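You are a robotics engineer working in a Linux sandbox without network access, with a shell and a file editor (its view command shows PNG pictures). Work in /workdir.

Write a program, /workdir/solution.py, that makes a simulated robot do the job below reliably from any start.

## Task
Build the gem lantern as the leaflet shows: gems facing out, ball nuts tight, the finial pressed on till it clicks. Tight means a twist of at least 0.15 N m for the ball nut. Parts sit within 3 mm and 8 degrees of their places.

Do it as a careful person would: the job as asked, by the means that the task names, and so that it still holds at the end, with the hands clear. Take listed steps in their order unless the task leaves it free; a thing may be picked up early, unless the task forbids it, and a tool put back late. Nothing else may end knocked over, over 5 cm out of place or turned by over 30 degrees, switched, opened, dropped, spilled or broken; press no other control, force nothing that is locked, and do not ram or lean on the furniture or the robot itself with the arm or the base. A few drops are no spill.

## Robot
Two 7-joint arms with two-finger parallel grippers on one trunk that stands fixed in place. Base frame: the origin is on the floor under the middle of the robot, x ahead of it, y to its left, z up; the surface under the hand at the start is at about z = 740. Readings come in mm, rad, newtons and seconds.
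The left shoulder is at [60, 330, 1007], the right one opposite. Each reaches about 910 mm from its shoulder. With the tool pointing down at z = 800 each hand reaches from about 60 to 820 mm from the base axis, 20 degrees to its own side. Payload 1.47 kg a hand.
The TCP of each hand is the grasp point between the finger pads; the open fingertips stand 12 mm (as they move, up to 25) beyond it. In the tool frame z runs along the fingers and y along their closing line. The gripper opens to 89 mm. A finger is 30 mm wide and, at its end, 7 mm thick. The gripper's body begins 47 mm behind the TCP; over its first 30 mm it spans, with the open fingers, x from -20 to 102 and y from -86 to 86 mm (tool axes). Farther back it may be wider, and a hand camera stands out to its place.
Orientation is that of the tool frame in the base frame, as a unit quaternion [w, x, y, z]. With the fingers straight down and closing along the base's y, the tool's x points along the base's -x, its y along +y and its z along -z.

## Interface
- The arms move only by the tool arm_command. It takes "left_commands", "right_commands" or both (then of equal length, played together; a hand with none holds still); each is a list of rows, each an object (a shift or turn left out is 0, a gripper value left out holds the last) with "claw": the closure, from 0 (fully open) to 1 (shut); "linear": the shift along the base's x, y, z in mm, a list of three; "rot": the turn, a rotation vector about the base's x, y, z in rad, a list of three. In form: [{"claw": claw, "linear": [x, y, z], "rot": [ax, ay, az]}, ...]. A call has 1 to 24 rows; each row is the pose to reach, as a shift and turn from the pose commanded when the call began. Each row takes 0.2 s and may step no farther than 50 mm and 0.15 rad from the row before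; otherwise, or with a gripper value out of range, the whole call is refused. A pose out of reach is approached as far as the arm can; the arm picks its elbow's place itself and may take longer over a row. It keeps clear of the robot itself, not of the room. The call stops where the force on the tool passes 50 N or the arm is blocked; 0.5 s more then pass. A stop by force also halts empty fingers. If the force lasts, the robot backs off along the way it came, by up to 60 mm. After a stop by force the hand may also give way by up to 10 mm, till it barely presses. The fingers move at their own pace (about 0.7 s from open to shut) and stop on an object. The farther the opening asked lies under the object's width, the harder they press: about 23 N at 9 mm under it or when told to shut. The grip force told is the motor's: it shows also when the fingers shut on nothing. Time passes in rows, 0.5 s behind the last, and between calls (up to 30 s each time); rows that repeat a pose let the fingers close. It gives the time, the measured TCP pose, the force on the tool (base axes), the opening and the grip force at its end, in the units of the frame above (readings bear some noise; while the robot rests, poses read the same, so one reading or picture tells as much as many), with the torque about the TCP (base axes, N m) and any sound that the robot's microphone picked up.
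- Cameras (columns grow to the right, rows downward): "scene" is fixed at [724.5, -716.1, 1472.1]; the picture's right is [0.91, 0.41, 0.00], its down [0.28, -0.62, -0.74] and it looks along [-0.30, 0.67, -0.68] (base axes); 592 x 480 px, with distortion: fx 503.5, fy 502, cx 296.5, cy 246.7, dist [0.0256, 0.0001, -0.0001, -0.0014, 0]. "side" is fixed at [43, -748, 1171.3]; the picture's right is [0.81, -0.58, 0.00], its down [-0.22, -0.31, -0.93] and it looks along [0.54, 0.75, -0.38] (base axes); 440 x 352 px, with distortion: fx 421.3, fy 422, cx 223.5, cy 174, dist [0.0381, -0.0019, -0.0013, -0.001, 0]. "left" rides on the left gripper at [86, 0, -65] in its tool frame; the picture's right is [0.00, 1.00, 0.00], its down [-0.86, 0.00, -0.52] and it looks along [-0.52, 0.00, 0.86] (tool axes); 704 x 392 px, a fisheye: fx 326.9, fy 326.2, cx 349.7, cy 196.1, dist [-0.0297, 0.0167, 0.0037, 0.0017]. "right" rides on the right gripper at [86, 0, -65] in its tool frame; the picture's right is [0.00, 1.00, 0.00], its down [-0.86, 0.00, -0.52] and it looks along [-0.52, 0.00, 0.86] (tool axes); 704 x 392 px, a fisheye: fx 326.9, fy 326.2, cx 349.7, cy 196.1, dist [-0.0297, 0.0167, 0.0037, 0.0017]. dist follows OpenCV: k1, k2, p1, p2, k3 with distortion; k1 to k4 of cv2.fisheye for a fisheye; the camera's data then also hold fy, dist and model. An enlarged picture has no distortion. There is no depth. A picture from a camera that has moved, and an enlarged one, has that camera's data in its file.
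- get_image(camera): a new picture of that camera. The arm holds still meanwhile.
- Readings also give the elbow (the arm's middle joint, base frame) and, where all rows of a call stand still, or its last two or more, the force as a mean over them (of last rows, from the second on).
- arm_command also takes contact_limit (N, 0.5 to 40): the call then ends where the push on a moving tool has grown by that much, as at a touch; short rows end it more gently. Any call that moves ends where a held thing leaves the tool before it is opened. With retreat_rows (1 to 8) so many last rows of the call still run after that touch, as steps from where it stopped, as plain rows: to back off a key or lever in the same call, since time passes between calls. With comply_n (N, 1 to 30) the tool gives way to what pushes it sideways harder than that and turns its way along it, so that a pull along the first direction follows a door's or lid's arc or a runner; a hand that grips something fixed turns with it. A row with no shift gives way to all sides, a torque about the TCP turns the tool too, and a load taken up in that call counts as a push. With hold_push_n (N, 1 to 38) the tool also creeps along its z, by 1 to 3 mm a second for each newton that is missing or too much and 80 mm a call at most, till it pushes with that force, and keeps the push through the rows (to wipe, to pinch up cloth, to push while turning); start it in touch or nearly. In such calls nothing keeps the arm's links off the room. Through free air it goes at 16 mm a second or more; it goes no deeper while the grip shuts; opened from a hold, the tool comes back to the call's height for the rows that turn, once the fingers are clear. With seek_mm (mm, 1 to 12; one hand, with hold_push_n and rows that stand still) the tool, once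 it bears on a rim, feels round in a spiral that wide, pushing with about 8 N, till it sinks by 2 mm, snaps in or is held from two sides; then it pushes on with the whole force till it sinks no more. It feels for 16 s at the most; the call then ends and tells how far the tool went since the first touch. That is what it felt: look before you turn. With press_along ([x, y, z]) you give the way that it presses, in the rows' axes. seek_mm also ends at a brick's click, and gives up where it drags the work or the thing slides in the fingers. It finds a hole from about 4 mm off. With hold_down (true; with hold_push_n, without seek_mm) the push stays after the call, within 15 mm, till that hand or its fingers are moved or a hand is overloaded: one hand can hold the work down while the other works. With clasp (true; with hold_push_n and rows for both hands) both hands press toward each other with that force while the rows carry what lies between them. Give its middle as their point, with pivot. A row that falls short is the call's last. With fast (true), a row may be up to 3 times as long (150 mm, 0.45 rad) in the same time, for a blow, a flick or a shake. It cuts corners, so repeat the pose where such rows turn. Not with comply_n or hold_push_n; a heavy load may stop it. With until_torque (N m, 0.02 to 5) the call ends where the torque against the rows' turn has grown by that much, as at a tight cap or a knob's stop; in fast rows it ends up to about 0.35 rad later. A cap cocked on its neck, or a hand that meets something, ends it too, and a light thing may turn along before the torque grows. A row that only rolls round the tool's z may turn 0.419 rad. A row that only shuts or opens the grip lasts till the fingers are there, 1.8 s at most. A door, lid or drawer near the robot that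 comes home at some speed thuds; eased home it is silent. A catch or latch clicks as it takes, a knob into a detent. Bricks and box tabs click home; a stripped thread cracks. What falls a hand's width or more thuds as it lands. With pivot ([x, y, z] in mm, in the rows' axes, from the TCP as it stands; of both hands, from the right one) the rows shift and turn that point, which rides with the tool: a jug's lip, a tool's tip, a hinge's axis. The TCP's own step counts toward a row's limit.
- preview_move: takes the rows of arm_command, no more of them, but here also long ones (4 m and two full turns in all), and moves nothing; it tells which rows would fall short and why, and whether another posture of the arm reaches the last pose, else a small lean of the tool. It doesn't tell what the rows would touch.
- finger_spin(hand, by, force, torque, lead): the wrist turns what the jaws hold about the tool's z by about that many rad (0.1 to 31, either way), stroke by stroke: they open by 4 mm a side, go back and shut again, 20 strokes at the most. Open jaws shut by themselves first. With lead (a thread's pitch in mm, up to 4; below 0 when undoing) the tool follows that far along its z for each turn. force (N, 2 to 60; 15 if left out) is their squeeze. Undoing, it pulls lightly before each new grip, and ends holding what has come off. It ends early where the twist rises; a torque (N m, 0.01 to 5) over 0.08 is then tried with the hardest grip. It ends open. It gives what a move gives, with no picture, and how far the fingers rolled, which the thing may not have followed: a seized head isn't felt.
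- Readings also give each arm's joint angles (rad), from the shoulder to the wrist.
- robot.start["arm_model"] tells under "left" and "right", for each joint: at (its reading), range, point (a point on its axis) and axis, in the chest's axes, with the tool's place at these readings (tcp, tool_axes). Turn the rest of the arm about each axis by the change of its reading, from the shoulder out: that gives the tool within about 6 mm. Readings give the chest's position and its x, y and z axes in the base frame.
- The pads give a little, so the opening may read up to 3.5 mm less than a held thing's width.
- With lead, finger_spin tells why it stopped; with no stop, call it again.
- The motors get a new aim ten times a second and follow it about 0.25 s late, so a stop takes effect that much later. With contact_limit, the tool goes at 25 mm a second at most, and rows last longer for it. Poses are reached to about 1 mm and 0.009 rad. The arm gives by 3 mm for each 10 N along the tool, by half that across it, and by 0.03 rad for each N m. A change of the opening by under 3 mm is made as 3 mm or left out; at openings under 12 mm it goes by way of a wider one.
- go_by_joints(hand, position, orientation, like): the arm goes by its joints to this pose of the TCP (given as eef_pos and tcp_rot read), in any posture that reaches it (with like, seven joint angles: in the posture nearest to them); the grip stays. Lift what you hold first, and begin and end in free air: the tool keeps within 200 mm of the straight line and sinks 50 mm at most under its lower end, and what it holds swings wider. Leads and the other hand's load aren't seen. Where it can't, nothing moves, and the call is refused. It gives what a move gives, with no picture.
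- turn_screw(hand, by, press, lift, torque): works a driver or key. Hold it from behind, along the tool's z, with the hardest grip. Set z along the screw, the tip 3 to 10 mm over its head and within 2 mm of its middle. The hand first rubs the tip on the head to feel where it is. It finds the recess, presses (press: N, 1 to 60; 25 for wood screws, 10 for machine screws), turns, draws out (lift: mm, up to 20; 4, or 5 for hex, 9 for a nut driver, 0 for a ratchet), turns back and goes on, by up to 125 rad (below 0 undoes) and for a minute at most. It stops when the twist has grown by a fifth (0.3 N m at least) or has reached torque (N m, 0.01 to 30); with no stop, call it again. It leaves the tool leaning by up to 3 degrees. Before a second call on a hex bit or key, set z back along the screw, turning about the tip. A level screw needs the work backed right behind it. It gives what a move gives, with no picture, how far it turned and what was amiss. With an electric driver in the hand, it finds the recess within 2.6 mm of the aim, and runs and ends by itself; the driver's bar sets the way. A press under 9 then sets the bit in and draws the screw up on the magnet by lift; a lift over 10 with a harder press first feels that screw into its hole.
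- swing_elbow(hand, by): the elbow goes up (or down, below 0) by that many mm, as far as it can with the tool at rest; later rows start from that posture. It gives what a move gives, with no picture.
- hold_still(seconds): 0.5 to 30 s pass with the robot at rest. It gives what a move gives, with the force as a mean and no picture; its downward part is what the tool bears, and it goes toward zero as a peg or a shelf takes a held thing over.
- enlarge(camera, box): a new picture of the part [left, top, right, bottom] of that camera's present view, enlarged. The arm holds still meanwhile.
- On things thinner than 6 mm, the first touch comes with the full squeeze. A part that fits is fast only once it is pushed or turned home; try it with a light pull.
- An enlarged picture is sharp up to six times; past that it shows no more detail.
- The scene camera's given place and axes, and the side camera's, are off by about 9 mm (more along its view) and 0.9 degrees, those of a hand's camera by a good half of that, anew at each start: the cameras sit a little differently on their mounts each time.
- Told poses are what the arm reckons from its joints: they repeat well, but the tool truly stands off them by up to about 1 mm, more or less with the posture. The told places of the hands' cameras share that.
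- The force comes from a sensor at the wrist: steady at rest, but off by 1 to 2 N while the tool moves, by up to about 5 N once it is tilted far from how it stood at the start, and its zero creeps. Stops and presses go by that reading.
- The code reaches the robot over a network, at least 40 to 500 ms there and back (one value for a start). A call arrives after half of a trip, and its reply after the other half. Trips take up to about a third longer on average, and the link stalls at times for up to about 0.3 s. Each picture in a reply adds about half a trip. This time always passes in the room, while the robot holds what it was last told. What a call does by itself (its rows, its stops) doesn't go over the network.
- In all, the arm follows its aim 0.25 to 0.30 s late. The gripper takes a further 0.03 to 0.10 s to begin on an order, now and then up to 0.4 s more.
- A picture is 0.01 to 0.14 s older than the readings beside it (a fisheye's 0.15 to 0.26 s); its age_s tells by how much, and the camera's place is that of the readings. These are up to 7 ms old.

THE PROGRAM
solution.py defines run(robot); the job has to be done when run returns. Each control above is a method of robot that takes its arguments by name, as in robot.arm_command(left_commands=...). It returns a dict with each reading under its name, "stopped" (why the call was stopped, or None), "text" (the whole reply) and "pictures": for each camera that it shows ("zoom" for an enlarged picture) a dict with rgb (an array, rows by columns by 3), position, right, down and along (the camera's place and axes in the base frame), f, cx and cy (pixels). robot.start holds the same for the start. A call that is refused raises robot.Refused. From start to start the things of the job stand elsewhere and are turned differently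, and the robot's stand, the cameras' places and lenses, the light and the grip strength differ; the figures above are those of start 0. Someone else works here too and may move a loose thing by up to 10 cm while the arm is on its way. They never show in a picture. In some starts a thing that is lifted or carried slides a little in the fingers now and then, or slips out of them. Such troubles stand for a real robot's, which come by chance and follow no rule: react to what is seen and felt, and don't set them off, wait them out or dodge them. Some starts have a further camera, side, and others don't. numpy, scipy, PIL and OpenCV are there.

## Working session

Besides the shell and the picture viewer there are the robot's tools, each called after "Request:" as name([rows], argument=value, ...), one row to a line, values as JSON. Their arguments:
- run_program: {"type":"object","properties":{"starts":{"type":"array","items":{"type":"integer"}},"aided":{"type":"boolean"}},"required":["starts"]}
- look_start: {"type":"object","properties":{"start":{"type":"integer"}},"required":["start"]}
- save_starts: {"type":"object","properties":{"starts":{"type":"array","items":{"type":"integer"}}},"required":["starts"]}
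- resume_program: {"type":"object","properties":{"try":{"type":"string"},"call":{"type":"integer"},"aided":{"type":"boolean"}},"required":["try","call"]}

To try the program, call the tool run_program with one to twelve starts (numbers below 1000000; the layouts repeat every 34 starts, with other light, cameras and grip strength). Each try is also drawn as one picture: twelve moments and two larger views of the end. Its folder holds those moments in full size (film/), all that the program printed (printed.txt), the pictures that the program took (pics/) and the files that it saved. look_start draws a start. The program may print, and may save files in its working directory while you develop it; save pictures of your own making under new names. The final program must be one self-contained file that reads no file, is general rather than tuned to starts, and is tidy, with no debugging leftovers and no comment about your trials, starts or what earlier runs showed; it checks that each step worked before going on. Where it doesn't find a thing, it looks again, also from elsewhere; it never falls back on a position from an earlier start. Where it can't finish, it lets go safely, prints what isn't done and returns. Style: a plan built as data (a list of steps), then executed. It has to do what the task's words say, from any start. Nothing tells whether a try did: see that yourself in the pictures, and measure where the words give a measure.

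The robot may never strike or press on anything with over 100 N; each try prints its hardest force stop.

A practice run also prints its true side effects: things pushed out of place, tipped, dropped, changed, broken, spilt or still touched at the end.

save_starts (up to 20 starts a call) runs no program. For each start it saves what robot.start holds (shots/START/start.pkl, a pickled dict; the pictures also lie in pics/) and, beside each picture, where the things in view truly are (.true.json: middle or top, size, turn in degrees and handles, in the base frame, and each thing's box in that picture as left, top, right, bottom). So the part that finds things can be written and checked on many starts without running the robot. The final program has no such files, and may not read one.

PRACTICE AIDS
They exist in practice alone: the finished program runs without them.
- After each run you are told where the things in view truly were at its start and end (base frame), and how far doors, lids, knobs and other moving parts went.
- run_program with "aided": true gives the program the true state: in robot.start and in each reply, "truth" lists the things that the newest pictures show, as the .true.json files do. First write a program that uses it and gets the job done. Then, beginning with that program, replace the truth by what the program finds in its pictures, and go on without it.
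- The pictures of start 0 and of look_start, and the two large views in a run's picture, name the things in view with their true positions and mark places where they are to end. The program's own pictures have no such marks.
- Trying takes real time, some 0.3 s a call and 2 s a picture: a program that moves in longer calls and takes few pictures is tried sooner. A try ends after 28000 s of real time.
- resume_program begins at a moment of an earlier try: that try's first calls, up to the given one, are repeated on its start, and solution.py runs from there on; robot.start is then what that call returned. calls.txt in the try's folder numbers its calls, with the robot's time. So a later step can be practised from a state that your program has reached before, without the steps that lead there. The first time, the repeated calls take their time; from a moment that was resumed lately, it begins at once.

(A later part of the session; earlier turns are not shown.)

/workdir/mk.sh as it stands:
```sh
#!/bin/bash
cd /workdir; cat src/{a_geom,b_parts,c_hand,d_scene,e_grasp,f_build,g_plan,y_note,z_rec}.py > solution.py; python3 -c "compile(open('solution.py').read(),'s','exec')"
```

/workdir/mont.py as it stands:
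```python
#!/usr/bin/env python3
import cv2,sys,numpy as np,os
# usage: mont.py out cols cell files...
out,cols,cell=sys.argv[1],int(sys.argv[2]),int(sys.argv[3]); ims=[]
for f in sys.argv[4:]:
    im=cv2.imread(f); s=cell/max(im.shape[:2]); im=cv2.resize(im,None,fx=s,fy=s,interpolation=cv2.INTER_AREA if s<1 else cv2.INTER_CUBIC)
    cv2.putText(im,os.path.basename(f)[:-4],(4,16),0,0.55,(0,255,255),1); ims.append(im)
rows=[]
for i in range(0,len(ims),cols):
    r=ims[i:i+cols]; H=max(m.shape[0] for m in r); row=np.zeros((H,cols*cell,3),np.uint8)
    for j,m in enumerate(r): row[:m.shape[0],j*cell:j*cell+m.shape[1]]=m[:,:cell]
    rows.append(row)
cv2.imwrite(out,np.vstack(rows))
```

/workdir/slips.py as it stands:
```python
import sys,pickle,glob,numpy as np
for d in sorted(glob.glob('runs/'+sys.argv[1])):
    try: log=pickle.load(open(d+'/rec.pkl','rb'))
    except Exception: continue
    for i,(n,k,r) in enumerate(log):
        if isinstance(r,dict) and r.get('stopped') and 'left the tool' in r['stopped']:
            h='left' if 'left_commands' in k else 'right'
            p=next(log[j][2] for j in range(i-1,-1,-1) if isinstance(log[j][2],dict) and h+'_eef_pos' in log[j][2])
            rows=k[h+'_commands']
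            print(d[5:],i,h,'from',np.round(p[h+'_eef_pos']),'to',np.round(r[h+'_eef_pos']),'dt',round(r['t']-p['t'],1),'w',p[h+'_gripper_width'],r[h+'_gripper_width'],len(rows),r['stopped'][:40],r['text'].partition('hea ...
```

```bash
cd /workdir; python3 slips.py '03[015]*' | cut -c1-200
```

```text
030_start187 647 left from [727.  29. 770.] to [720.  30. 924.] dt 3.2 w 22.3 13.0 17 stopped in row 8 (left hand): the held t  thud stopped in row 8 (left hand): the 
030_start189 579 right from [ 575. -210.  768.] to [552. 110. 921.] dt 4.1 w 22.8 12.0 17 stopped in row 17 (right hand): the held  thud stopped in row 17 (right hand): th
030_start194 388 left from [482. 180. 823.] to [482. 181. 968.] dt 4.2 w 5.7 0.0 22 stopped in row 6 (left hand): the held t 
030_start197 67 left from [437. 146. 771.] to [440. 143. 919.] dt 6.5 w 43.2 33.6 15 stopped in row 6 (left hand): the held t  thud stopped in row 6 (left hand): the 
030_start198 375 left from [685. 296. 824.] to [683. 293. 970.] dt 6.6 w 5.6 0.0 22 stopped in row 7 (left hand): the held t  thud stopped in row 7 (left hand): the 
030_start198 972 right from [ 571. -280.  769.] to [421. 111. 920.] dt 4.6 w 22.9 12.7 22 stopped in row 19 (right hand): the held  thud, thud stopped in row 19 (right han
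030_start198 1028 right from [ 641. -253.  768.] to [ 641. -254.  921.] dt 2.9 w 22.9 12.7 22 stopped in row 6 (right hand): the held  
031_start200 698 right from [820. -63. 772.] to [819. -62. 924.] dt 2.0 w 22.4 12.8 15 stopped in row 6 (right hand): the held  
031_start225 280 left from [677. 338. 823.] to [677. 338. 969.] dt 2.2 w 5.5 0.0 22 stopped in row 5 (left hand): the held t 
035_start306 432 left from [541. 288. 824.] to [541. 288. 970.] dt 2.2 w 5.6 0.0 22 stopped in row 6 (left hand): the held t 
035_start306 704 left from [665.  95. 949.] to [ 409.  419. 1046.] dt 4.3 w 5.6 0.0 22 stopped in row 17 (left hand): the held   thud stopped in row 17 (left hand): the
035_start309 430 left from [651. 242. 823.] to [651. 242. 960.] dt 2.2 w 5.5 0.0 22 stopped in row 5 (left hand): the held t 
035_start309 565 left from [557. 246. 824.] to [557. 246. 970.] dt 2.3 w 5.5 0.0 22 stopped in row 6 (left hand): the held t  thud stopped in row 6 (left hand): the 
035_start309 1159 right from [ 770. -181.  775.] to [ 770. -181.  933.] dt 2.0 w 55.5 45.9 18 stopped in row 6 (right hand): the held   thud stopped in row 6 (right hand): the
035_start328 87 right from [ 330. -520. 1046.] to [ 330. -520. 1048.] dt 1.3 w 62.9 62.9 22 stopped in row 1 (left hand): the held t 
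```

```bash
cd /workdir; ./mk.sh
```

```text
(no output)
```

Request:
run_program(starts=[341,344,347,350,353,356,359,362,363,366,369,372])

```text
start 341: the program ran to its end; ended at 1963 s after 934 calls; force stops 0; side effects: none; picture: runs/036_start341/film.png
truly, at the start (base frame, mm): lantern base middle [625.0, 169.0, 804.0], turned -176.0 degrees; grooved post middle [554.0, 433.0, 802.0], turned -65.0 degrees; gem pane middle [559.0, 309.0, 793.0], turned -90.0 degrees; grooved post middle [601.0, 455.0, 802.0], turned -65.0 degrees; gem pane middle [607.0, 309.0, 793.0], turned -90.0 degrees; grooved post middle [648.0, 477.0, 802.0], turned -65.0 degrees; gem pane middle [703.0, 309.0, 793.0], turned -90.0 degrees; grooved post middle [695.0, 499.0, 802.0], turned -65.0 degrees; gem pane middle [655.0, 309.0, 793.0], turned -90.0 degrees; votive holder middle [588.0, -3.0, 756.0], turned 104.0 degrees; votive candle middle [673.0, 56.0, 779.0], turned 56.0 degrees; lantern top middle [444.0, 85.0, 749.0], turned -105.0 degrees; lantern dome middle [429.0, -126.0, 762.0], turned -103.0 degrees; ball nut middle [792.0, -137.0, 752.0], turned 97.0 degrees; ball nut middle [507.0, -128.0, 752.0], turned 19.0 degrees; ball nut middle [630.0, -268.0, 752.0], turned 41.0 degrees
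truly, at the end (base frame, mm): lantern base middle [624.0, 170.0, 804.0], turned -176.0 degrees; grooved post middle [666.0, 217.0, 804.0], turned 4.0 degrees; gem pane middle [622.0, 216.0, 805.0], turned -177.0 degrees; grooved post middle [578.0, 211.0, 804.0], turned -88.0 degrees; gem pane middle [579.0, 167.0, 805.0], turned -87.0 degrees; grooved post middle [583.0, 124.0, 804.0], turned -89.0 degrees; gem pane middle [627.0, 124.0, 805.0], turned 4.0 degrees; grooved post middle [671.0, 129.0, 804.0], turned -86.0 degrees; gem pane middle [670.0, 173.0, 805.0], turned 93.0 degrees; votive holder middle [624.0, 170.0, 774.0], turned 122.0 degrees; votive candle middle [625.0, 170.0, 801.0], turned 105.0 degrees; lantern top middle [625.0, 170.0, 863.0], turned -86.0 degrees; lantern dome middle [429.0, -126.0, 762.0], turned -103.0 degrees; ball nut middle [775.0, -112.0, 753.0], turned -75.0 degrees; ball nut middle [665.0, 217.0, 871.0], turned 38.0 degrees; ball nut middle [583.0, 124.0, 871.0], turned 42.0 degrees
Could not fit a nut: no nut can be taken to its place.
Not done: fit a nut; tighten a nut; fit a dome; fit a finial; press home a finial

start 344: the program ran to its end; ended at 2091 s after 895 calls; force stops 0; side effects: none; picture: runs/036_start344/film.png
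truly, at the start (base frame, mm): lantern base middle [641.0, 72.0, 804.0], turned 99.0 degrees; grooved post middle [570.0, 389.0, 802.0], turned -60.0 degrees; gem pane middle [459.0, 282.0, 793.0], turned -92.0 degrees; grooved post middle [614.0, 415.0, 802.0], turned -60.0 degrees; gem pane middle [507.0, 280.0, 793.0], turned -92.0 degrees; grooved post middle [659.0, 441.0, 802.0], turned -60.0 degrees; gem pane middle [602.0, 276.0, 793.0], turned -92.0 degrees; grooved post middle [704.0, 467.0, 802.0], turned -60.0 degrees; gem pane middle [555.0, 278.0, 793.0], turned -92.0 degrees; votive holder middle [750.0, -33.0, 756.0], turned 7.0 degrees; votive candle middle [434.0, -196.0, 779.0], turned 21.0 degrees; lantern top middle [493.0, -88.0, 749.0], turned 16.0 degrees; lantern dome middle [649.0, -287.0, 762.0], turned 144.0 degrees; ball nut middle [543.0, -253.0, 752.0], turned 31.0 degrees; ball nut middle [689.0, -149.0, 752.0], turned 21.0 degrees; ball nut middle [679.0, -207.0, 752.0], turned 158.0 degrees
truly, at the end (base frame, mm): lantern base middle [612.0, 95.0, 804.0], turned 100.0 degrees; grooved post middle [648.0, 146.0, 804.0], turned -79.0 degrees; gem pane middle [620.0, 50.0, 805.0], turned 10.0 degrees; grooved post middle [561.0, 131.0, 804.0], turned -81.0 degrees; gem pane middle [657.0, 103.0, 805.0], turned 100.0 degrees; grooved post middle [576.0, 44.0, 804.0], turned -80.0 degrees; gem pane middle [604.0, 140.0, 805.0], turned -170.0 degrees; grooved post middle [663.0, 59.0, 804.0], turned -80.0 degrees; gem pane middle [567.0, 88.0, 805.0], turned -80.0 degrees; votive holder middle [613.0, 95.0, 774.0], turned 50.0 degrees; votive candle middle [613.0, 95.0, 801.0], turned 61.0 degrees; lantern top middle [612.0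, 96.0, 863.0], turned 100.0 degrees; lantern dome middle [612.0, 95.0, 887.0], turned -176.0 degrees; ball nut middle [647.0, 146.0, 871.0], turned 88.0 degrees; ball nut middle [576.0, 44.0, 871.0], turned -12.0 degrees; ball nut middle [561.0, 131.0, 871.0], turned 138.0 degrees
The lantern is built.

start 347: the program ran to its end; ended at 2278 s after 931 calls; force stops 0; side effects: none; picture: runs/036_start347/film.png
truly, at the start (base frame, mm): lantern base middle [294.0, 76.0, 804.0], turned -76.0 degrees; grooved post middle [284.0, 419.0, 802.0], turned -104.0 degrees; gem pane middle [318.0, 262.0, 793.0], turned -97.0 degrees; grooved post middle [334.0, 407.0, 802.0], turned -104.0 degrees; gem pane middle [365.0, 255.0, 793.0], turned -97.0 degrees; grooved post middle [384.0, 394.0, 802.0], turned -104.0 degrees; gem pane middle [460.0, 243.0, 793.0], turned -97.0 degrees; grooved post middle [435.0, 382.0, 802.0], turned -104.0 degrees; gem pane middle [413.0, 249.0, 793.0], turned -97.0 degrees; votive holder middle [531.0, -187.0, 756.0], turned 45.0 degrees; votive candle middle [476.0, -290.0, 779.0], turned -99.0 degrees; lantern top middle [376.0, -126.0, 749.0], turned 76.0 degrees; lantern dome middle [332.0, -273.0, 762.0], turned 111.0 degrees; ball nut middle [654.0, -134.0, 752.0], turned 158.0 degrees; ball nut middle [516.0, 92.0, 752.0], turned 168.0 degrees; ball nut middle [461.0, 91.0, 752.0], turned 10.0 degrees
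truly, at the end (base frame, mm): lantern base middle [290.0, 80.0, 804.0], turned -75.0 degrees; grooved post middle [344.0, 49.0, 804.0], turned -76.0 degrees; gem pane middle [301.0, 36.0, 805.0], turned 14.0 degrees; grooved post middle [258.0, 27.0, 804.0], turned -75.0 degrees; gem pane middle [334.0, 92.0, 805.0], turned 105.0 degrees; grooved post middle [236.0, 112.0, 804.0], turned -73.0 degrees; gem pane middle [278.0, 124.0, 805.0], turned -165.0 degrees; grooved post middle [321.0, 134.0, 804.0], turned -165.0 degrees; gem pane middle [246.0, 69.0, 805.0], turned -76.0 degrees; votive holder middle [290.0, 80.0, 774.0], turned 89.0 degrees; votive candle middle [290.0, 80.0, 801.0], turned -55.0 degrees; lantern top middle [290.0, 81.0, 863.0], turned 105.0 degrees; lantern dome middle [290.0, 80.0, 887.0], turned 140.0 degrees; ball nut middle [343.0, 49.0, 871.0], turned 145.0 degrees; ball nut middle [321.0, 134.0, 871.0], turned 136.0 degrees; ball nut middle [236.0, 112.0, 871.0], turned 10.0 degrees
The lantern is built.

start 350: the program ran to its end; ended at 2008 s after 861 calls; force stops 0; side effects: none; picture: runs/036_start350/film.png
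truly, at the start (base frame, mm): lantern base middle [587.0, 54.0, 804.0], turned -106.0 degrees; grooved post middle [465.0, 371.0, 802.0], turned -77.0 degrees; gem pane middle [457.0, 238.0, 793.0], turned -102.0 degrees; grooved post middle [515.0, 383.0, 802.0], turned -77.0 degrees; gem pane middle [504.0, 228.0, 793.0], turned -102.0 degrees; grooved post middle [566.0, 394.0, 802.0], turned -77.0 degrees; gem pane middle [598.0, 207.0, 793.0], turned -102.0 degrees; grooved post middle [616.0, 406.0, 802.0], turned -77.0 degrees; gem pane middle [551.0, 218.0, 793.0], turned -102.0 degrees; votive holder middle [418.0, 3.0, 756.0], turned -153.0 degrees; votive candle middle [724.0, 22.0, 779.0], turned -127.0 degrees; lantern top middle [468.0, -155.0, 749.0], turned -90.0 degrees; lantern dome middle [457.0, -310.0, 762.0], turned -95.0 degrees; ball nut middle [375.0, -297.0, 752.0], turned -108.0 degrees; ball nut middle [686.0, -69.0, 752.0], turned -65.0 degrees; ball nut middle [571.0, -242.0, 752.0], turned 137.0 degrees
truly, at the end (base frame, mm): lantern base middle [587.0, 53.0, 804.0], turned -106.0 degrees; grooved post middle [557.0, 107.0, 804.0], turned -16.0 degrees; gem pane middle [631.0, 40.0, 805.0], turned 74.0 degrees; grooved post middle [532.0, 22.0, 804.0], turned -107.0 degrees; gem pane middle [575.0, 8.0, 805.0], turned -16.0 degrees; grooved post middle [617.0, -2.0, 804.0], turned -16.0 degrees; gem pane middle [544.0, 65.0, 805.0], turned -106.0 degrees; grooved post middle [641.0, 83.0, 804.0], turned -16.0 degrees; gem pane middle [600.0, 96.0, 805.0], turned 164.0 degrees; votive holder middle [587.0, 52.0, 774.0], turned -63.0 degrees; votive candle middle [587.0, 53.0, 801.0], turned -127.0 degrees; lantern top middle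 [587.0, 52.0, 863.0], turned -16.0 degrees; lantern dome middle [588.0, 53.0, 887.0], turned -80.0 degrees; ball nut middle [617.0, -1.0, 871.0], turned 167.0 degrees; ball nut middle [641.0, 83.0, 871.0], turned -138.0 degrees; ball nut middle [556.0, 107.0, 871.0], turned 125.0 degrees
The lantern is built.

start 353: the program ran to its end; ended at 2219 s after 886 calls; force stops 0; side effects: none; picture: runs/036_start353/film.png
truly, at the start (base frame, mm): lantern base middle [493.0, 51.0, 804.0], turned -46.0 degrees; grooved post middle [409.0, 347.0, 802.0], turned -73.0 degrees; gem pane middle [406.0, 242.0, 793.0], turned -106.0 degrees; grooved post middle [459.0, 363.0, 802.0], turned -73.0 degrees; gem pane middle [452.0, 228.0, 793.0], turned -106.0 degrees; grooved post middle [508.0, 378.0, 802.0], turned -73.0 degrees; gem pane middle [544.0, 201.0, 793.0], turned -106.0 degrees; grooved post middle [558.0, 393.0, 802.0], turned -73.0 degrees; gem pane middle [498.0, 215.0, 793.0], turned -106.0 degrees; votive holder middle [581.0, -82.0, 756.0], turned 18.0 degrees; votive candle middle [538.0, -242.0, 779.0], turned -92.0 degrees; lantern top middle [398.0, -196.0, 749.0], turned -32.0 degrees; lantern dome middle [661.0, -359.0, 762.0], turned 99.0 degrees; ball nut middle [480.0, -338.0, 752.0], turned 81.0 degrees; ball nut middle [516.0, -77.0, 752.0], turned 16.0 degrees; ball nut middle [461.0, -408.0, 752.0], turned 19.0 degrees
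truly, at the end (base frame, mm): lantern base middle [493.0, 50.0, 804.0], turned -46.0 degrees; grooved post middle [431.0, 51.0, 804.0], turned -47.0 degrees; gem pane middle [462.0, 83.0, 805.0], turned -135.0 degrees; grooved post middle [494.0, 113.0, 804.0], turned -44.0 degrees; gem pane middle [526.0, 82.0, 805.0], turned 134.0 degrees; grooved post middle [493.0, -12.0, 804.0], turned -46.0 degrees; gem pane middle [525.0, 17.0, 805.0], turned 44.0 degrees; grooved post middle [555.0, 50.0, 804.0], turned -133.0 degrees; gem pane middle [461.0, 18.0, 805.0], turned -46.0 degrees; votive holder middle [494.0, 51.0, 774.0], turned 18.0 degrees; votive candle middle [494.0, 50.0, 801.0], turned -92.0 degrees; lantern top middle [494.0, 50.0, 863.0], turned 44.0 degrees; lantern dome middle [494.0, 50.0, 887.0], turned 128.0 degrees; ball nut middle [493.0, -12.0, 871.0], turned 69.0 degrees; ball nut middle [555.0, 50.0, 871.0], turned 63.0 degrees; ball nut middle [494.0, 113.0, 871.0], turned 43.0 degrees
The lantern is built.

start 356: the program ran to its end; ended at 2122 s after 912 calls; force stops 0; side effects: none; picture: runs/036_start356/film.png
truly, at the start (base frame, mm): lantern base middle [506.0, 114.0, 804.0], turned 68.0 degrees; grooved post middle [470.0, 514.0, 802.0], turned -128.0 degrees; gem pane middle [468.0, 308.0, 793.0], turned -88.0 degrees; grooved post middle [511.0, 482.0, 802.0], turned -128.0 degrees; gem pane middle [516.0, 310.0, 793.0], turned -88.0 degrees; grooved post middle [551.0, 450.0, 802.0], turned -128.0 degrees; gem pane middle [612.0, 313.0, 793.0], turned -88.0 degrees; grooved post middle [592.0, 418.0, 802.0], turned -128.0 degrees; gem pane middle [564.0, 311.0, 793.0], turned -88.0 degrees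; votive holder middle [620.0, -195.0, 756.0], turned -111.0 degrees; votive candle middle [707.0, -204.0, 779.0], turned 113.0 degrees; lantern top middle [463.0, -92.0, 749.0], turned 31.0 degrees; lantern dome middle [438.0, -241.0, 762.0], turned 119.0 degrees; ball nut middle [380.0, 57.0, 752.0], turned -169.0 degrees; ball nut middle [579.0, -24.0, 752.0], turned -169.0 degrees; ball nut middle [647.0, 146.0, 752.0], turned 33.0 degrees
truly, at the end (base frame, mm): lantern base middle [506.0, 114.0, 804.0], turned 67.0 degrees; grooved post middle [564.0, 137.0, 804.0], turned -112.0 degrees; gem pane middle [549.0, 96.0, 805.0], turned 67.0 degrees; grooved post middle [530.0, 56.0, 804.0], turned -22.0 degrees; gem pane middle [490.0, 71.0, 805.0], turned -23.0 degrees; grooved post middle [449.0, 90.0, 804.0], turned -21.0 degrees; gem pane middle [465.0, 131.0, 805.0], turned -113.0 degrees; grooved post middle [483.0, 171.0, 804.0], turned -22.0 degrees; gem pane middle [525.0, 155.0, 805.0], turned 157.0 degrees; votive holder middle [507.0, 114.0, 774.0], turned -89.0 degrees; votive candle middle [507.0, 113.0, 801.0], turned 135.0 degrees; lantern top middle [507.0, 113.0, 863.0], turned 67.0 degrees; lantern dome middle [508.0, 113.0, 887.0], turned 145.0 degrees; ball nut middle [530.0, 56.0, 871.0], turned -141.0 degrees; ball nut middle [449.0, 90.0, 871.0], turned -159.0 degrees; ball nut middle [483.0, 171.0, 871.0], turned 12.0 degrees
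The lantern is built.

start 359: the program ran to its end; ended at 3033 s after 1233 calls; force stops 0; side effects: none; picture: runs/036_start359/film.png
truly, at the start (base frame, mm): lantern base middle [584.0, 162.0, 804.0], turned 12.0 degrees; grooved post middle [412.0, 454.0, 802.0], turned -74.0 degrees; gem pane middle [493.0, 310.0, 793.0], turned -84.0 degrees; grooved post middle [462.0, 468.0, 802.0], turned -74.0 degrees; gem pane middle [541.0, 316.0, 793.0], turned -84.0 degrees; grooved post middle [512.0, 483.0, 802.0], turned -74.0 degrees; gem pane middle [637.0, 326.0, 793.0], turned -84.0 degrees; grooved post middle [561.0, 498.0, 802.0], turned -74.0 degrees; gem pane middle [589.0, 321.0, 793.0], turned -84.0 degrees; votive holder middle [434.0, 156.0, 756.0], turned 52.0 degrees; votive candle middle [391.0, -133.0, 779.0], turned -61.0 degrees; lantern top middle [527.0, -55.0, 749.0], turned 33.0 degrees; lantern dome middle [804.0, -266.0, 762.0], turned 40.0 degrees; ball nut middle [722.0, -170.0, 752.0], turned 0.0 degrees; ball nut middle [574.0, -209.0, 752.0], turned 104.0 degrees; ball nut middle [639.0, -90.0, 752.0], turned -49.0 degrees
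truly, at the end (base frame, mm): lantern base middle [584.0, 161.0, 804.0], turned 12.0 degrees; grooved post middle [636.0, 127.0, 804.0], turned 12.0 degrees; gem pane middle [594.0, 116.0, 805.0], turned 12.0 degrees; grooved post middle [550.0, 109.0, 804.0], turned -80.0 degrees; gem pane middle [628.0, 171.0, 805.0], turned 102.0 degrees; grooved post middle [617.0, 214.0, 804.0], turned -78.0 degrees; gem pane middle [574.0, 205.0, 805.0], turned -168.0 degrees; grooved post middle [531.0, 195.0, 804.0], turned -78.0 degrees; gem pane middle [540.0, 151.0, 805.0], turned -77.0 degrees; votive holder middle [584.0, 160.0, 774.0], turned 64.0 degrees; votive candle middle [584.0, 160.0, 801.0], turned -19.0 degrees; lantern top middle [584.0, 162.0, 863.0], turned 102.0 degrees; lantern dome middle [585.0, 161.0, 887.0], turned 66.0 degrees; ball nut middle [636.0, 127.0, 871.0], turned 2.0 degrees; ball nut middle [550.0, 109.0, 871.0], turned 82.0 degrees; ball nut middle [531.0, 195.0, 871.0], turned -7.0 degrees
The lantern is built.

start 362: the program ran to its end; ended at 2016 s after 893 calls; force stops 0; side effects: none; picture: runs/036_start362/film.png
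truly, at the start (base frame, mm): lantern base middle [628.0, -45.0, 804.0], turned 176.0 degrees; grooved post middle [540.0, 362.0, 802.0], turned -110.0 degrees; gem pane middle [688.0, 153.0, 793.0], turned -83.0 degrees; grooved post middle [588.0, 344.0, 802.0], turned -110.0 degrees; gem pane middle [736.0, 159.0, 793.0], turned -83.0 degrees; grooved post middle [637.0, 326.0, 802.0], turned -110.0 degrees; gem pane middle [831.0, 172.0, 793.0], turned -83.0 degrees; grooved post middle [685.0, 308.0, 802.0], turned -110.0 degrees; gem pane middle [784.0, 165.0, 793.0], turned -83.0 degrees; votive holder middle [512.0, 43.0, 756.0], turned 16.0 degrees; votive candle middle [489.0, -105.0, 779.0], turned -163.0 degrees; lantern top middle [557.0, -234.0, 749.0], turned -4.0 degrees; lantern dome middle [733.0, -367.0, 762.0], turned -16.0 degrees; ball nut middle [715.0, -166.0, 752.0], turned 176.0 degrees; ball nut middle [601.0, -432.0, 752.0], turned -96.0 degrees; ball nut middle [514.0, -344.0, 752.0], turned 64.0 degrees
truly, at the end (base frame, mm): lantern base middle [604.0, 20.0, 804.0], turned 175.0 degrees; grooved post middle [652.0, 60.0, 804.0], turned -95.0 degrees; gem pane middle [560.0, 24.0, 805.0], turned -95.0 degrees; grooved post middle [564.0, 67.0, 804.0], turned -94.0 degrees; gem pane middle [601.0, -25.0, 805.0], turned -5.0 degrees; grooved post middle [557.0, -20.0, 804.0], turned -95.0 degrees; gem pane middle [650.0, 16.0, 805.0], turned 85.0 degrees; grooved post middle [645.0, -28.0, 804.0], turned -97.0 degrees; gem pane middle [609.0, 65.0, 805.0], turned 175.0 degrees; votive holder middle [605.0, 20.0, 774.0], turned 27.0 degrees; votive candle middle [605.0, 20.0, 801.0], turned -152.0 degrees; lantern top middle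 [605.0, 20.0, 863.0], turned -5.0 degrees; lantern dome middle [605.0, 20.0, 887.0], turned 9.0 degrees; ball nut middle [652.0, 60.0, 871.0], turned 153.0 degrees; ball nut middle [564.0, 67.0, 871.0], turned -90.0 degrees; ball nut middle [557.0, -21.0, 871.0], turned 60.0 degrees
The lantern is built.

start 363: the program ran to its end; ended at 2121 s after 881 calls; force stops 0; side effects: none; picture: runs/036_start363/film.png
truly, at the start (base frame, mm): lantern base middle [645.0, 0.0, 804.0], turned -162.0 degrees; grooved post middle [590.0, 283.0, 802.0], turned -90.0 degrees; gem pane middle [523.0, 190.0, 793.0], turned -109.0 degrees; grooved post middle [642.0, 283.0, 802.0], turned -90.0 degrees; gem pane middle [569.0, 174.0, 793.0], turned -109.0 degrees; grooved post middle [693.0, 283.0, 802.0], turned -90.0 degrees; gem pane middle [660.0, 144.0, 793.0], turned -109.0 degrees; grooved post middle [745.0, 283.0, 802.0], turned -90.0 degrees; gem pane middle [614.0, 159.0, 793.0], turned -109.0 degrees; votive holder middle [662.0, -137.0, 756.0], turned 23.0 degrees; votive candle middle [717.0, -308.0, 779.0], turned -7.0 degrees; lantern top middle [499.0, -232.0, 749.0], turned -173.0 degrees; lantern dome middle [624.0, -322.0, 762.0], turned -39.0 degrees; ball nut middle [840.0, -430.0, 752.0], turned 159.0 degrees; ball nut middle [697.0, -221.0, 752.0], turned -157.0 degrees; ball nut middle [516.0, -358.0, 752.0], turned 127.0 degrees
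truly, at the end (base frame, mm): lantern base middle [567.0, 14.0, 804.0], turned -162.0 degrees; grooved post middle [595.0, 69.0, 804.0], turned -162.0 degrees; gem pane middle [553.0, 57.0, 805.0], turned -161.0 degrees; grooved post middle [511.0, 41.0, 804.0], turned -72.0 degrees; gem pane middle [524.0, -1.0, 805.0], turned -71.0 degrees; grooved post middle [540.0, -42.0, 804.0], turned -162.0 degrees; gem pane middle [582.0, -30.0, 805.0], turned 18.0 degrees; grooved post middle [623.0, -14.0, 804.0], turned -71.0 degrees; gem pane middle [611.0, 28.0, 805.0], turned 108.0 degrees; votive holder middle [567.0, 14.0, 774.0], turned 2.0 degrees; votive candle middle [568.0, 14.0, 801.0], turned -33.0 degrees; lantern top middle [568.0, 14.0, 863.0], turned -162.0 degrees; lantern dome middle [568.0, 14.0, 887.0], turned -36.0 degrees; ball nut middle [623.0, -14.0, 871.0], turned 116.0 degrees; ball nut middle [539.0, -42.0, 871.0], turned 179.0 degrees; ball nut middle [595.0, 69.0, 871.0], turned 114.0 degrees
The lantern is built.

start 366: the program ran to its end; ended at 2160 s after 803 calls; force stops 0; side effects: none; picture: runs/036_start366/film.png
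truly, at the start (base frame, mm): lantern base middle [499.0, -8.0, 804.0], turned 144.0 degrees; grooved post middle [514.0, 280.0, 802.0], turned -100.0 degrees; gem pane middle [515.0, 146.0, 793.0], turned -86.0 degrees; grooved post middle [566.0, 271.0, 802.0], turned -100.0 degrees; gem pane middle [563.0, 149.0, 793.0], turned -86.0 degrees; grooved post middle [617.0, 263.0, 802.0], turned -100.0 degrees; gem pane middle [659.0, 156.0, 793.0], turned -86.0 degrees; grooved post middle [668.0, 254.0, 802.0], turned -100.0 degrees; gem pane middle [611.0, 153.0, 793.0], turned -86.0 degrees; votive holder middle [720.0, -271.0, 756.0], turned 12.0 degrees; votive candle middle [647.0, -282.0, 779.0], turned 87.0 degrees; lantern top middle [465.0, -200.0, 749.0], turned -138.0 degrees; lantern dome middle [511.0, -330.0, 762.0], turned 4.0 degrees; ball nut middle [761.0, -415.0, 752.0], turned 179.0 degrees; ball nut middle [592.0, -145.0, 752.0], turned 135.0 degrees; ball nut middle [666.0, -355.0, 752.0], turned -1.0 degrees
truly, at the end (base frame, mm): lantern base middle [498.0, -8.0, 804.0], turned 144.0 degrees; grooved post middle [437.0, -18.0, 804.0], turned -34.0 degrees; gem pane middle [536.0, -36.0, 805.0], turned 54.0 degrees; grooved post middle [489.0, 53.0, 804.0], turned -34.0 degrees; gem pane middle [472.0, -46.0, 805.0], turned -36.0 degrees; grooved post middle [508.0, -70.0, 804.0], turned -36.0 degrees; gem pane middle [462.0, 18.0, 805.0], turned -126.0 degrees; grooved post middle [560.0, 2.0, 804.0], turned -36.0 degrees; gem pane middle [526.0, 28.0, 805.0], turned 144.0 degrees; votive holder middle [499.0, -8.0, 774.0], turned 6.0 degrees; votive candle middle [499.0, -8.0, 801.0], turned 95.0 degrees; lantern top middle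 [498.0, -8.0, 863.0], turned -126.0 degrees; lantern dome middle [499.0, -9.0, 887.0], turned 28.0 degrees; ball nut middle [560.0, 1.0, 871.0], turned 141.0 degrees; ball nut middle [488.0, 53.0, 871.0], turned 101.0 degrees; ball nut middle [437.0, -18.0, 871.0], turned -3.0 degrees
The lantern is built.

start 369: the program ran to its end; ended at 2645 s after 1059 calls; force stops 0; side effects: none; picture: runs/036_start369/film.png
truly, at the start (base frame, mm): lantern base middle [715.0, 142.0, 804.0], turned -35.0 degrees; grooved post middle [508.0, 459.0, 802.0], turned -81.0 degrees; gem pane middle [568.0, 323.0, 793.0], turned -102.0 degrees; grooved post middle [560.0, 467.0, 802.0], turned -81.0 degrees; gem pane middle [615.0, 314.0, 793.0], turned -102.0 degrees; grooved post middle [611.0, 475.0, 802.0], turned -81.0 degrees; gem pane middle [709.0, 294.0, 793.0], turned -102.0 degrees; grooved post middle [662.0, 483.0, 802.0], turned -81.0 degrees; gem pane middle [662.0, 304.0, 793.0], turned -102.0 degrees; votive holder middle [826.0, -180.0, 756.0], turned 133.0 degrees; votive candle middle [766.0, 6.0, 779.0], turned -109.0 degrees; lantern top middle [585.0, -92.0, 749.0], turned 3.0 degrees; lantern dome middle [533.0, 72.0, 762.0], turned -139.0 degrees; ball nut middle [571.0, -248.0, 752.0], turned 113.0 degrees; ball nut middle [505.0, -208.0, 752.0], turned -167.0 degrees; ball nut middle [443.0, -176.0, 752.0], turned -150.0 degrees
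truly, at the end (base frame, mm): lantern base middle [646.0, 154.0, 804.0], turned -34.0 degrees; grooved post middle [585.0, 143.0, 804.0], turned -35.0 degrees; gem pane middle [609.0, 179.0, 805.0], turned -125.0 degrees; grooved post middle [635.0, 216.0, 804.0], turned -34.0 degrees; gem pane middle [621.0, 117.0, 805.0], turned -34.0 degrees; grooved post middle [657.0, 93.0, 804.0], turned -35.0 degrees; gem pane middle [684.0, 128.0, 805.0], turned 56.0 degrees; grooved post middle [708.0, 166.0, 804.0], turned -34.0 degrees; gem pane middle [672.0, 191.0, 805.0], turned 146.0 degrees; votive holder middle [646.0, 155.0, 774.0], turned -81.0 degrees; votive candle middle [647.0, 154.0, 801.0], turned -84.0 degrees; lantern top middle [646.0, 154.0, 863.0], turned 55.0 degrees; lantern dome middle [646.0, 154.0, 887.0], turned 6.0 degrees; ball nut middle [657.0, 93.0, 871.0], turned 115.0 degrees; ball nut middle [585.0, 143.0, 871.0], turned -154.0 degrees; ball nut middle [634.0, 216.0, 871.0], turned -133.0 degrees
The lantern is built.

start 372: the program ran to its end; ended at 2124 s after 921 calls; force stops 0; side effects: none; picture: runs/036_start372/film.png
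truly, at the start (base frame, mm): lantern base middle [660.0, 39.0, 804.0], turned -55.0 degrees; grooved post middle [525.0, 349.0, 802.0], turned -86.0 degrees; gem pane middle [507.0, 227.0, 793.0], turned -101.0 degrees; grooved post middle [577.0, 352.0, 802.0], turned -86.0 degrees; gem pane middle [554.0, 218.0, 793.0], turned -101.0 degrees; grooved post middle [629.0, 356.0, 802.0], turned -86.0 degrees; gem pane middle [648.0, 201.0, 793.0], turned -101.0 degrees; grooved post middle [680.0, 359.0, 802.0], turned -86.0 degrees; gem pane middle [601.0, 210.0, 793.0], turned -101.0 degrees; votive holder middle [522.0, -36.0, 756.0], turned -151.0 degrees; votive candle middle [591.0, -339.0, 779.0], turned -132.0 degrees; lantern top middle [607.0, -203.0, 749.0], turned -24.0 degrees; lantern dome middle [858.0, -294.0, 762.0], turned 36.0 degrees; ball nut middle [788.0, -162.0, 752.0], turned 12.0 degrees; ball nut middle [475.0, -199.0, 752.0], turned 99.0 degrees; ball nut middle [738.0, -292.0, 752.0], turned 115.0 degrees
truly, at the end (base frame, mm): lantern base middle [590.0, 51.0, 804.0], turned -54.0 degrees; grooved post middle [600.0, 113.0, 804.0], turned -54.0 degrees; gem pane middle [564.0, 88.0, 805.0], turned -144.0 degrees; grooved post middle [528.0, 61.0, 804.0], turned -146.0 degrees; gem pane middle [553.0, 24.0, 805.0], turned -54.0 degrees; grooved post middle [580.0, -11.0, 804.0], turned -55.0 degrees; gem pane middle [618.0, 14.0, 805.0], turned 36.0 degrees; grooved post middle [652.0, 41.0, 804.0], turned -54.0 degrees; gem pane middle [628.0, 77.0, 805.0], turned 125.0 degrees; votive holder middle [590.0, 51.0, 774.0], turned -116.0 degrees; votive candle middle [590.0, 50.0, 801.0], turned -127.0 degrees; lantern top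 middle [589.0, 50.0, 863.0], turned -54.0 degrees; lantern dome middle [590.0, 51.0, 887.0], turned 12.0 degrees; ball nut middle [652.0, 41.0, 871.0], turned -30.0 degrees; ball nut middle [600.0, 112.0, 871.0], turned 122.0 degrees; ball nut middle [580.0, -11.0, 871.0], turned 107.0 degrees
The lantern is built.
```

```bash
cd /workdir; for r in runs/036_*; do echo == $r; grep 'TROUBLE\|CRASH' $r/notes.txt | cut -c1-150; done; cat runs/036_*/notes.txt | grep '^ weight' | awk '{print $2}' | sort -n | uniq -c | tr '\n' ';'; echo; grep -v '^drag' runs/036_start341/notes.txt | awk '/STEP 20/{p=1} p' | cut -c1-300 | head -50
```

```text
== runs/036_start341
TROUBLE 1512.7 the nut slipped out of the fingers
TROUBLE 1845.1 the nut did not go in
TROUBLE 1926.5 the nut did not go in
TROUBLE 1940.8 no nut can be taken to its place
TROUBLE 1940.8 no nut can be taken to its place
== runs/036_start344
== runs/036_start347
TROUBLE 560.4 the post did not go in
== runs/036_start350
== runs/036_start353
TROUBLE 2017.5 the finial is no longer where it was
== runs/036_start356
TROUBLE 1921.3 the finial slipped out of the fingers
== runs/036_start359
TROUBLE 605.4 the pane slipped out of the fingers
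== runs/036_start362
== runs/036_start363
TROUBLE 173.6 the holder is no longer where it was
== runs/036_start366
== runs/036_start369
TROUBLE 299.9 the holder is no longer where it was
TROUBLE 914.1 the post did not go in
== runs/036_start372
TROUBLE 1138.8 the nut is no longer where it was
      1 -0.2;      1 -0.1;      4 0.0;      3 0.1;     23 0.2;      9 0.3;     15 0.4;     16 0.5;      8 0.6;      8 0.7;      7 0.8;      3 0.9;      1 1.0;
STEP 20 650 fit_part 181
plan nut 5.81 ('right', 22.4, 30) None
see nut right [ 791.6  -136.11  740.  ] [-0.26  0.88  0.  ] 0.0 1.0 d092
see nut right [ 791.15 -136.46  739.61] [-0.45 -0.35 -0.39] 0.0 1.0 d093
 grip 22.7 [ 0.   0.2 -0.2] 25.2 29.91
TROUBLE 1512.7 the nut slipped out of the fingers
nut [((0.72), 0.6, [788.0, -132.0], 0), ((0.45), (0.9), [784.0, -123.0], 90), ((0.72), (0.9), [788.0, -132.0], 0), ((0.47), (0.89), [790.0, -131.0], 180)]
plan nut 5.79 ('right', 22.4, 30) None
rests nut [(0, (0.58)), (0, (0.58)), (90, (0.58)), (90, (0.54)), (90, (0.92)), (90, (0.93)), (90, (0.46)), (90, (0.5)), (90, (0.63)), (90, (0.63)), (180, (0.42))]
examined [ 790.02 -130.78  751.11] 90.0 d094
plan nut inf None None
nut [((0.7), (0.88), [776.0, -111.0], 0), ((0.52), (0.87), [772.0, -110.0], 180), ((0.63), (0.81), [778.0, -97.0], 90)]
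plan nut 5.77 ('right', 22.4, 30) None
rests nut [(0, (0.7)), (0, (0.7)), (90, (0.61)), (90, (0.53)), (90, (0.44)), (90, (0.45)), (90, (0.45)), (90, (0.46)), (90, (0.48)), (90, (0.52)), (180, (0.45))]
examined [ 777.62 -111.    752.5 ] 0.0 d095
plan nut 5.77 ('right', 22.4, 30) None
see nut right [ 777.46 -111.28  740.  ] [-0.16 -0.28  0.  ] 0.0 0.69 d096
see nut right [ 777.12 -111.53  738.85] [-0.35 -0.26 -1.15] 0.0 0.69 d097
 grip 22.7 [0.1 0.2 0.1] 27.9 29.91
 align [-1.38 -0.69 -0.57  0.14  0.02 -0.43  0.78  0.13 -1.84 -0.03  0.    0.25  0.66 -0.33 -0.78] [0.59 0.3  0.78 0.83] d098
 close [-0.04 -0.03 -0.92  0.    0.   -0.    0.3  -0.   -0.29 -0.    0.    0.02  0.32  0.38 -0.78] [0.65 0.46 0.85 0.76] d099
  down nut [0. 0.] [-0.75 -0.51  9.92] [-0.3  0.6  3. ]
  down nut [0.9 0. ] [ 0.35 -0.61  9.62] [-0.3 -0.1  3. ]
  down nut [0.45 0.78] [-0.15  1.99  9.52] [ 1.  -0.3  2.8]
  down nut [-0.45  0.78] [-0.35  0.29  8.92] [0.3 0.9 3. ]
  down nut [-0.9  0. ] [1.15 0.79 8.82] [-0.2 -0.5  3. ]
  down nut [-0.45 -0.78] [0.35 0.49 9.02] [ 0.4 -0.4  3. ]
  down nut [ 0.45 -0.78] [ 0.15 -0.21  9.02] [ 0.7 -0.1  2.7]
  down nut [1.8 0. ] [2.65 0.09 8.92] [ 0.4 -0.1  3. ]
  down nut [1.46 1.06] [0.85 1.79 8.92] [0.8 0.2 2.7]
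  down nut [0.56 1.71] [0.35 1.09 8.92] [ 0.2 -0.1  3. ]
  down nut [-0.56  1.71] [-0.05  3.09  9.02] [0.7 0.5 3. ]
  down nut [-1.46  1.06] [-0.35  1.59  9.02] [-0.3  0.3  3.3]
  down nut [-1.8  0. ] [-2.15  0.69  8.82] [-0.2 -0.1  2.8]
  down nut [-1.46 -1.06] [-1.75 -1.01  8.82] [-0.2  0.   2.8]
  down nut [-0.56 -1.71] [ 0.75 -1.71  8.82] [ 0.6 -0.9  2.8]
  down nut [ 0.56 -1.71] [ 0.65 -2.41  9.02] [ 0.5 -0.2  2.8]
  down nut [ 1.46 -1.06] [ 1.65 -1.01  8.82] [0.6 0.8 3. ]
TROUBLE 1845.1 the nut did not go in
dome [((0.94), 0.6, [426.0, -126.0], 0), ((0.94), (0.87), [426.0, -126.0], 0)]
finial [((0.65), 0.6, [643.0, -129.0], 90), ((0.65), (0.98), [643.0, -129.0], 90), ((0.69), (0.95), [643.0, -129.0], 90)]
plan nut 5.76 ('right', 22.4, 30) None
 align [ 0.05  0.19 -0.65  0.16  0.    0.05  2.71 -0.11 -3.73 -0.01  0.   -0.32  0.52 -0.11 -0.61] [0.7  0.   0.78 0.85] d100
 align [ 0.18  0.02 -0.73  0.17  0.01 -0.03  1.37 -0.06 -1.58 -0.01  0.    0.02  0.64  0.1  -0.46] [0.73 0.   0.79 0.83] d101
 close [-0.06 -0.06 -0.41  0.    0.   -0.02 -0.13  0.03  0.28 -0.    0.    0.    0.38  0.53 -0.11] [0.76 0.   0.88 0.78] d102
  down nut [0. 0.] [ 0.27  0.43 14.49] [0.1 0.  3. ]
TROUBLE 1926.5 the nut did not go in
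plan nut inf None None
TROUBLE 1940.8 no nut can be taken to its place
plan nut inf None None
```

```bash
cd /workdir; d=runs/036_start341; python3 mont.py tmp/m.jpg 2 750 $d/d094.jpg $d/d095.jpg $d/d098.jpg $d/d099.jpg; grep -c . $d/notes.txt; grep '^drag' $d/notes.txt | cut -c1-200
```

```text
243
drag nut [ 790.02 -130.78  751.11] [-98.99  98.99   0.  ] 23.24 3.81 right 15.0 [ 802.57 -142.86  778.88]
```

View /workdir/tmp/m.jpg

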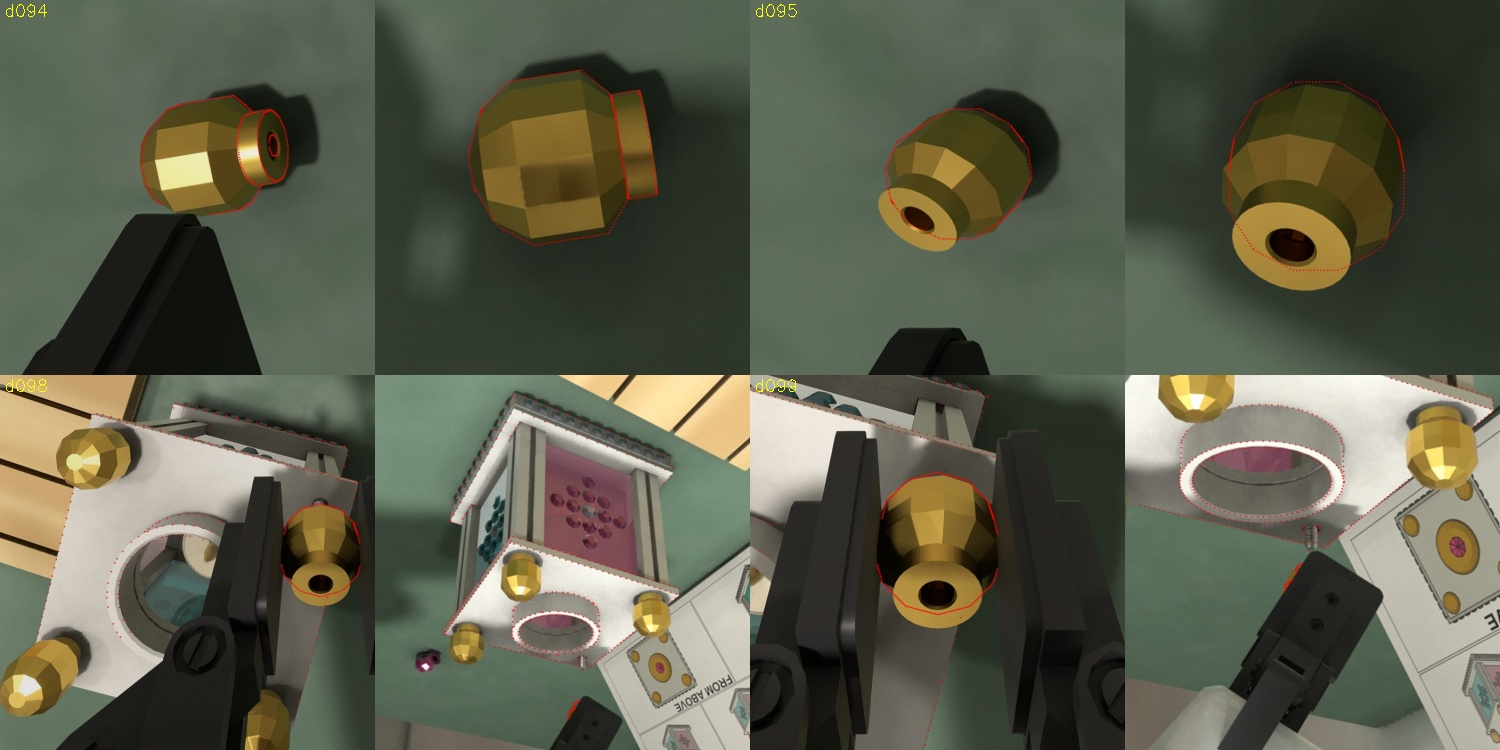

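```bash
cd /workdir; for s in 347 353 363 369 372; do echo == $s; grep -v '^drag' runs/036_start$s/notes.txt | grep -v 'down [a-z]* \[[^]]*[1-9][^]]*\] \[' | grep -B4 -A3 'TROUBLE' | cut -c1-175 ; done
```

```text
== 347
 weight 0.5
 align [-0.08 -1.11 -0.65  0.    0.04 -0.04  2.15  0.09 -1.18  0.22 -0.45  0.3   2.17  1.44  1.58] [0.87 0.85 0.87 0.88] d028
 close [-0.17  0.24 -0.93  0.    0.   -0.02 -0.69 -0.02 -0.43  0.02 -0.14 -0.    1.85  1.86  2.02] [0.98 0.98 1.   0.96] d029
  down post [0. 0.] [-0.28 -0.92  2.54] [-1.8 -2.7  2.4]
TROUBLE 560.4 the post did not go in
plan post 4.83 ('left', 18, 1) None
 align [-0.31  2.17 -0.09  0.09  0.11  0.44  0.1  -0.02  0.67  0.03 -0.47  0.15  1.34  2.45  1.29] [0.85 0.8  0.8  0.8 ] d030
 close [-0.17  0.24 -0.33  0.    0.   -0.01 -0.31 -0.02 -0.22  0.    0.05 -0.08  1.25  2.29  1.37] [0.97 0.97 0.99 0.8 ] d031
== 353
 set finial [-0.15  0.03  5.18]
plan finial 7.54 ('left', 20, 35) None
rests finial [(90, (0.44)), (90, (0.48)), (90, (0.43)), (90, (0.3)), (90, (0.37)), (90, (0.34)), (90, (0.38)), (90, (0.3)), (90, (0.41)), (90, (0.42)), (90, (0.36)), (90, (0.2
examined [382.   -38.   749.52] 90.0 d112
TROUBLE 2017.5 the finial is no longer where it was
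finial [((0.62), (0.95), [397.0, -21.0], 90), ((0.65), (0.91), [397.0, -20.0], 90)]
plan finial 7.57 ('left', 20, 35) None
rests finial [(90, (0.79)), (90, (0.79)), (90, (0.56)), (90, (0.34)), (90, (0.47)), (90, (0.5)), (90, (0.45)), (90, (0.4)), (90, (0.53)), (90, (0.93)), (90, (0.56)), (90, (0.3
== 363
STEP 2 76 make_room 37
STEP 3 76 fit_part 39
plan holder 1.5 ('right', 44, 0) None
see holder right [ 655.94 -138.02  740.  ] [-5.14 -1.84  0.  ] 0.0 0.08 d004
TROUBLE 173.6 the holder is no longer where it was
holder [((0.85), (0.94), [584.0, -139.0], 0), ((0.89), (0.94), [585.0, -140.0], 180)]
plan holder 39.04 ('right', 44, 55) (array([458., -38.]), 90)
rests holder [(180, (0.97)), (0, (0.94)), (90, (0.47)), (90, (0.45)), (90, (0.53)), (90, (0.51)), (90, (0.46)), (90, (0.51)), (90, (0.57)), (90, (0.55)), (180, (0.97))]
== 369
 set holder [0.08 0.8  4.29]
plan holder 9.22 ('right', 44, 55) (array([468.,   0.]), 0)
rests holder [(90, (0.16)), (0, (0.11)), (90, (0.2)), (90, (0.12)), (90, (0.24)), (90, (0.24)), (90, (0.23)), (90, (0.18)), (90, (0.24)), (90, (0.17)), (180, (0.18))]
examined [464. -90. 762.] 90.0 d009
TROUBLE 299.9 the holder is no longer where it was
holder [((0.81), (0.84), [454.0, -119.0], 90), ((0.36), (0.77), [470.0, -117.0], 180), ((0.3), (0.77), [471.0, -121.0], 0)]
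plan holder 9.06 ('right', 44, 35) (array([454.,  42.]), 0)
rests holder [(90, (0.95)), (0, (0.48)), (90, (0.95)), (90, (0.36)), (90, (0.47)), (90, (0.35)), (90, (0.9)), (90, (0.39)), (90, (0.45)), (90, (0.36)), (180, (0.53))]
--
 weight 0.2
 align [-0.    0.06 -0.11  0.04 -0.13 -0.02 -0.38  0.03  0.65 -0.21  0.18 -0.7   0.53 -0.37 -0.88] [0.91 0.92 0.88 0.91] d039
 close [ 0.07  0.05 -0.21  0.    0.    0.03 -0.17  0.01 -0.23 -0.01 -0.08 -0.02  0.28 -0.43 -0.94] [0.99 0.98 1.   0.96] d040
  down post [0. 0.] [0.11 0.07 2.5 ] [ 0.1 -0.1  2.9]
TROUBLE 914.1 the post did not go in
plan post 3.98 ('left', 18, 0) None
 align [-0.15 -0.85 -0.31  0.07 -0.15  0.58  0.1  -0.04  2.46  0.13 -0.04  0.48  0.11 -0.65 -1.3 ] [0.93 0.95 0.86 0.93] d041
 align [ 0.16 -0.06 -0.22  0.07 -0.14 -0.01 -0.06  0.02  0.02  0.02  0.01  0.12  0.22 -0.85 -1.16] [0.95 0.96 0.86 0.94] d042
== 372
 nut z [-0.34  1.04 -0.3 ]
STEP 16 564 fit_part 157
plan nut 1.25 ('right', 22.4, 0) None
see nut right [ 519.82 -313.67  740.  ] [-2.79  0.77  0.  ] 0.0 0.07 d071
TROUBLE 1138.8 the nut is no longer where it was
nut [((0.98), (0.97), [606.0, -325.0], 0), ((0.64), (0.96), [606.0, -325.0], 180)]
plan nut 1.25 ('right', 22.4, 0) None
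rests nut [(0, (0.94)), (0, (0.94)), (90, (0.46)), (90, (0.43)), (90, (0.4)), (90, (0.5)), (90, (0.43)), (90, (0.42)), (90, (0.49)), (90, (0.55)), (180, (0.54))]
```

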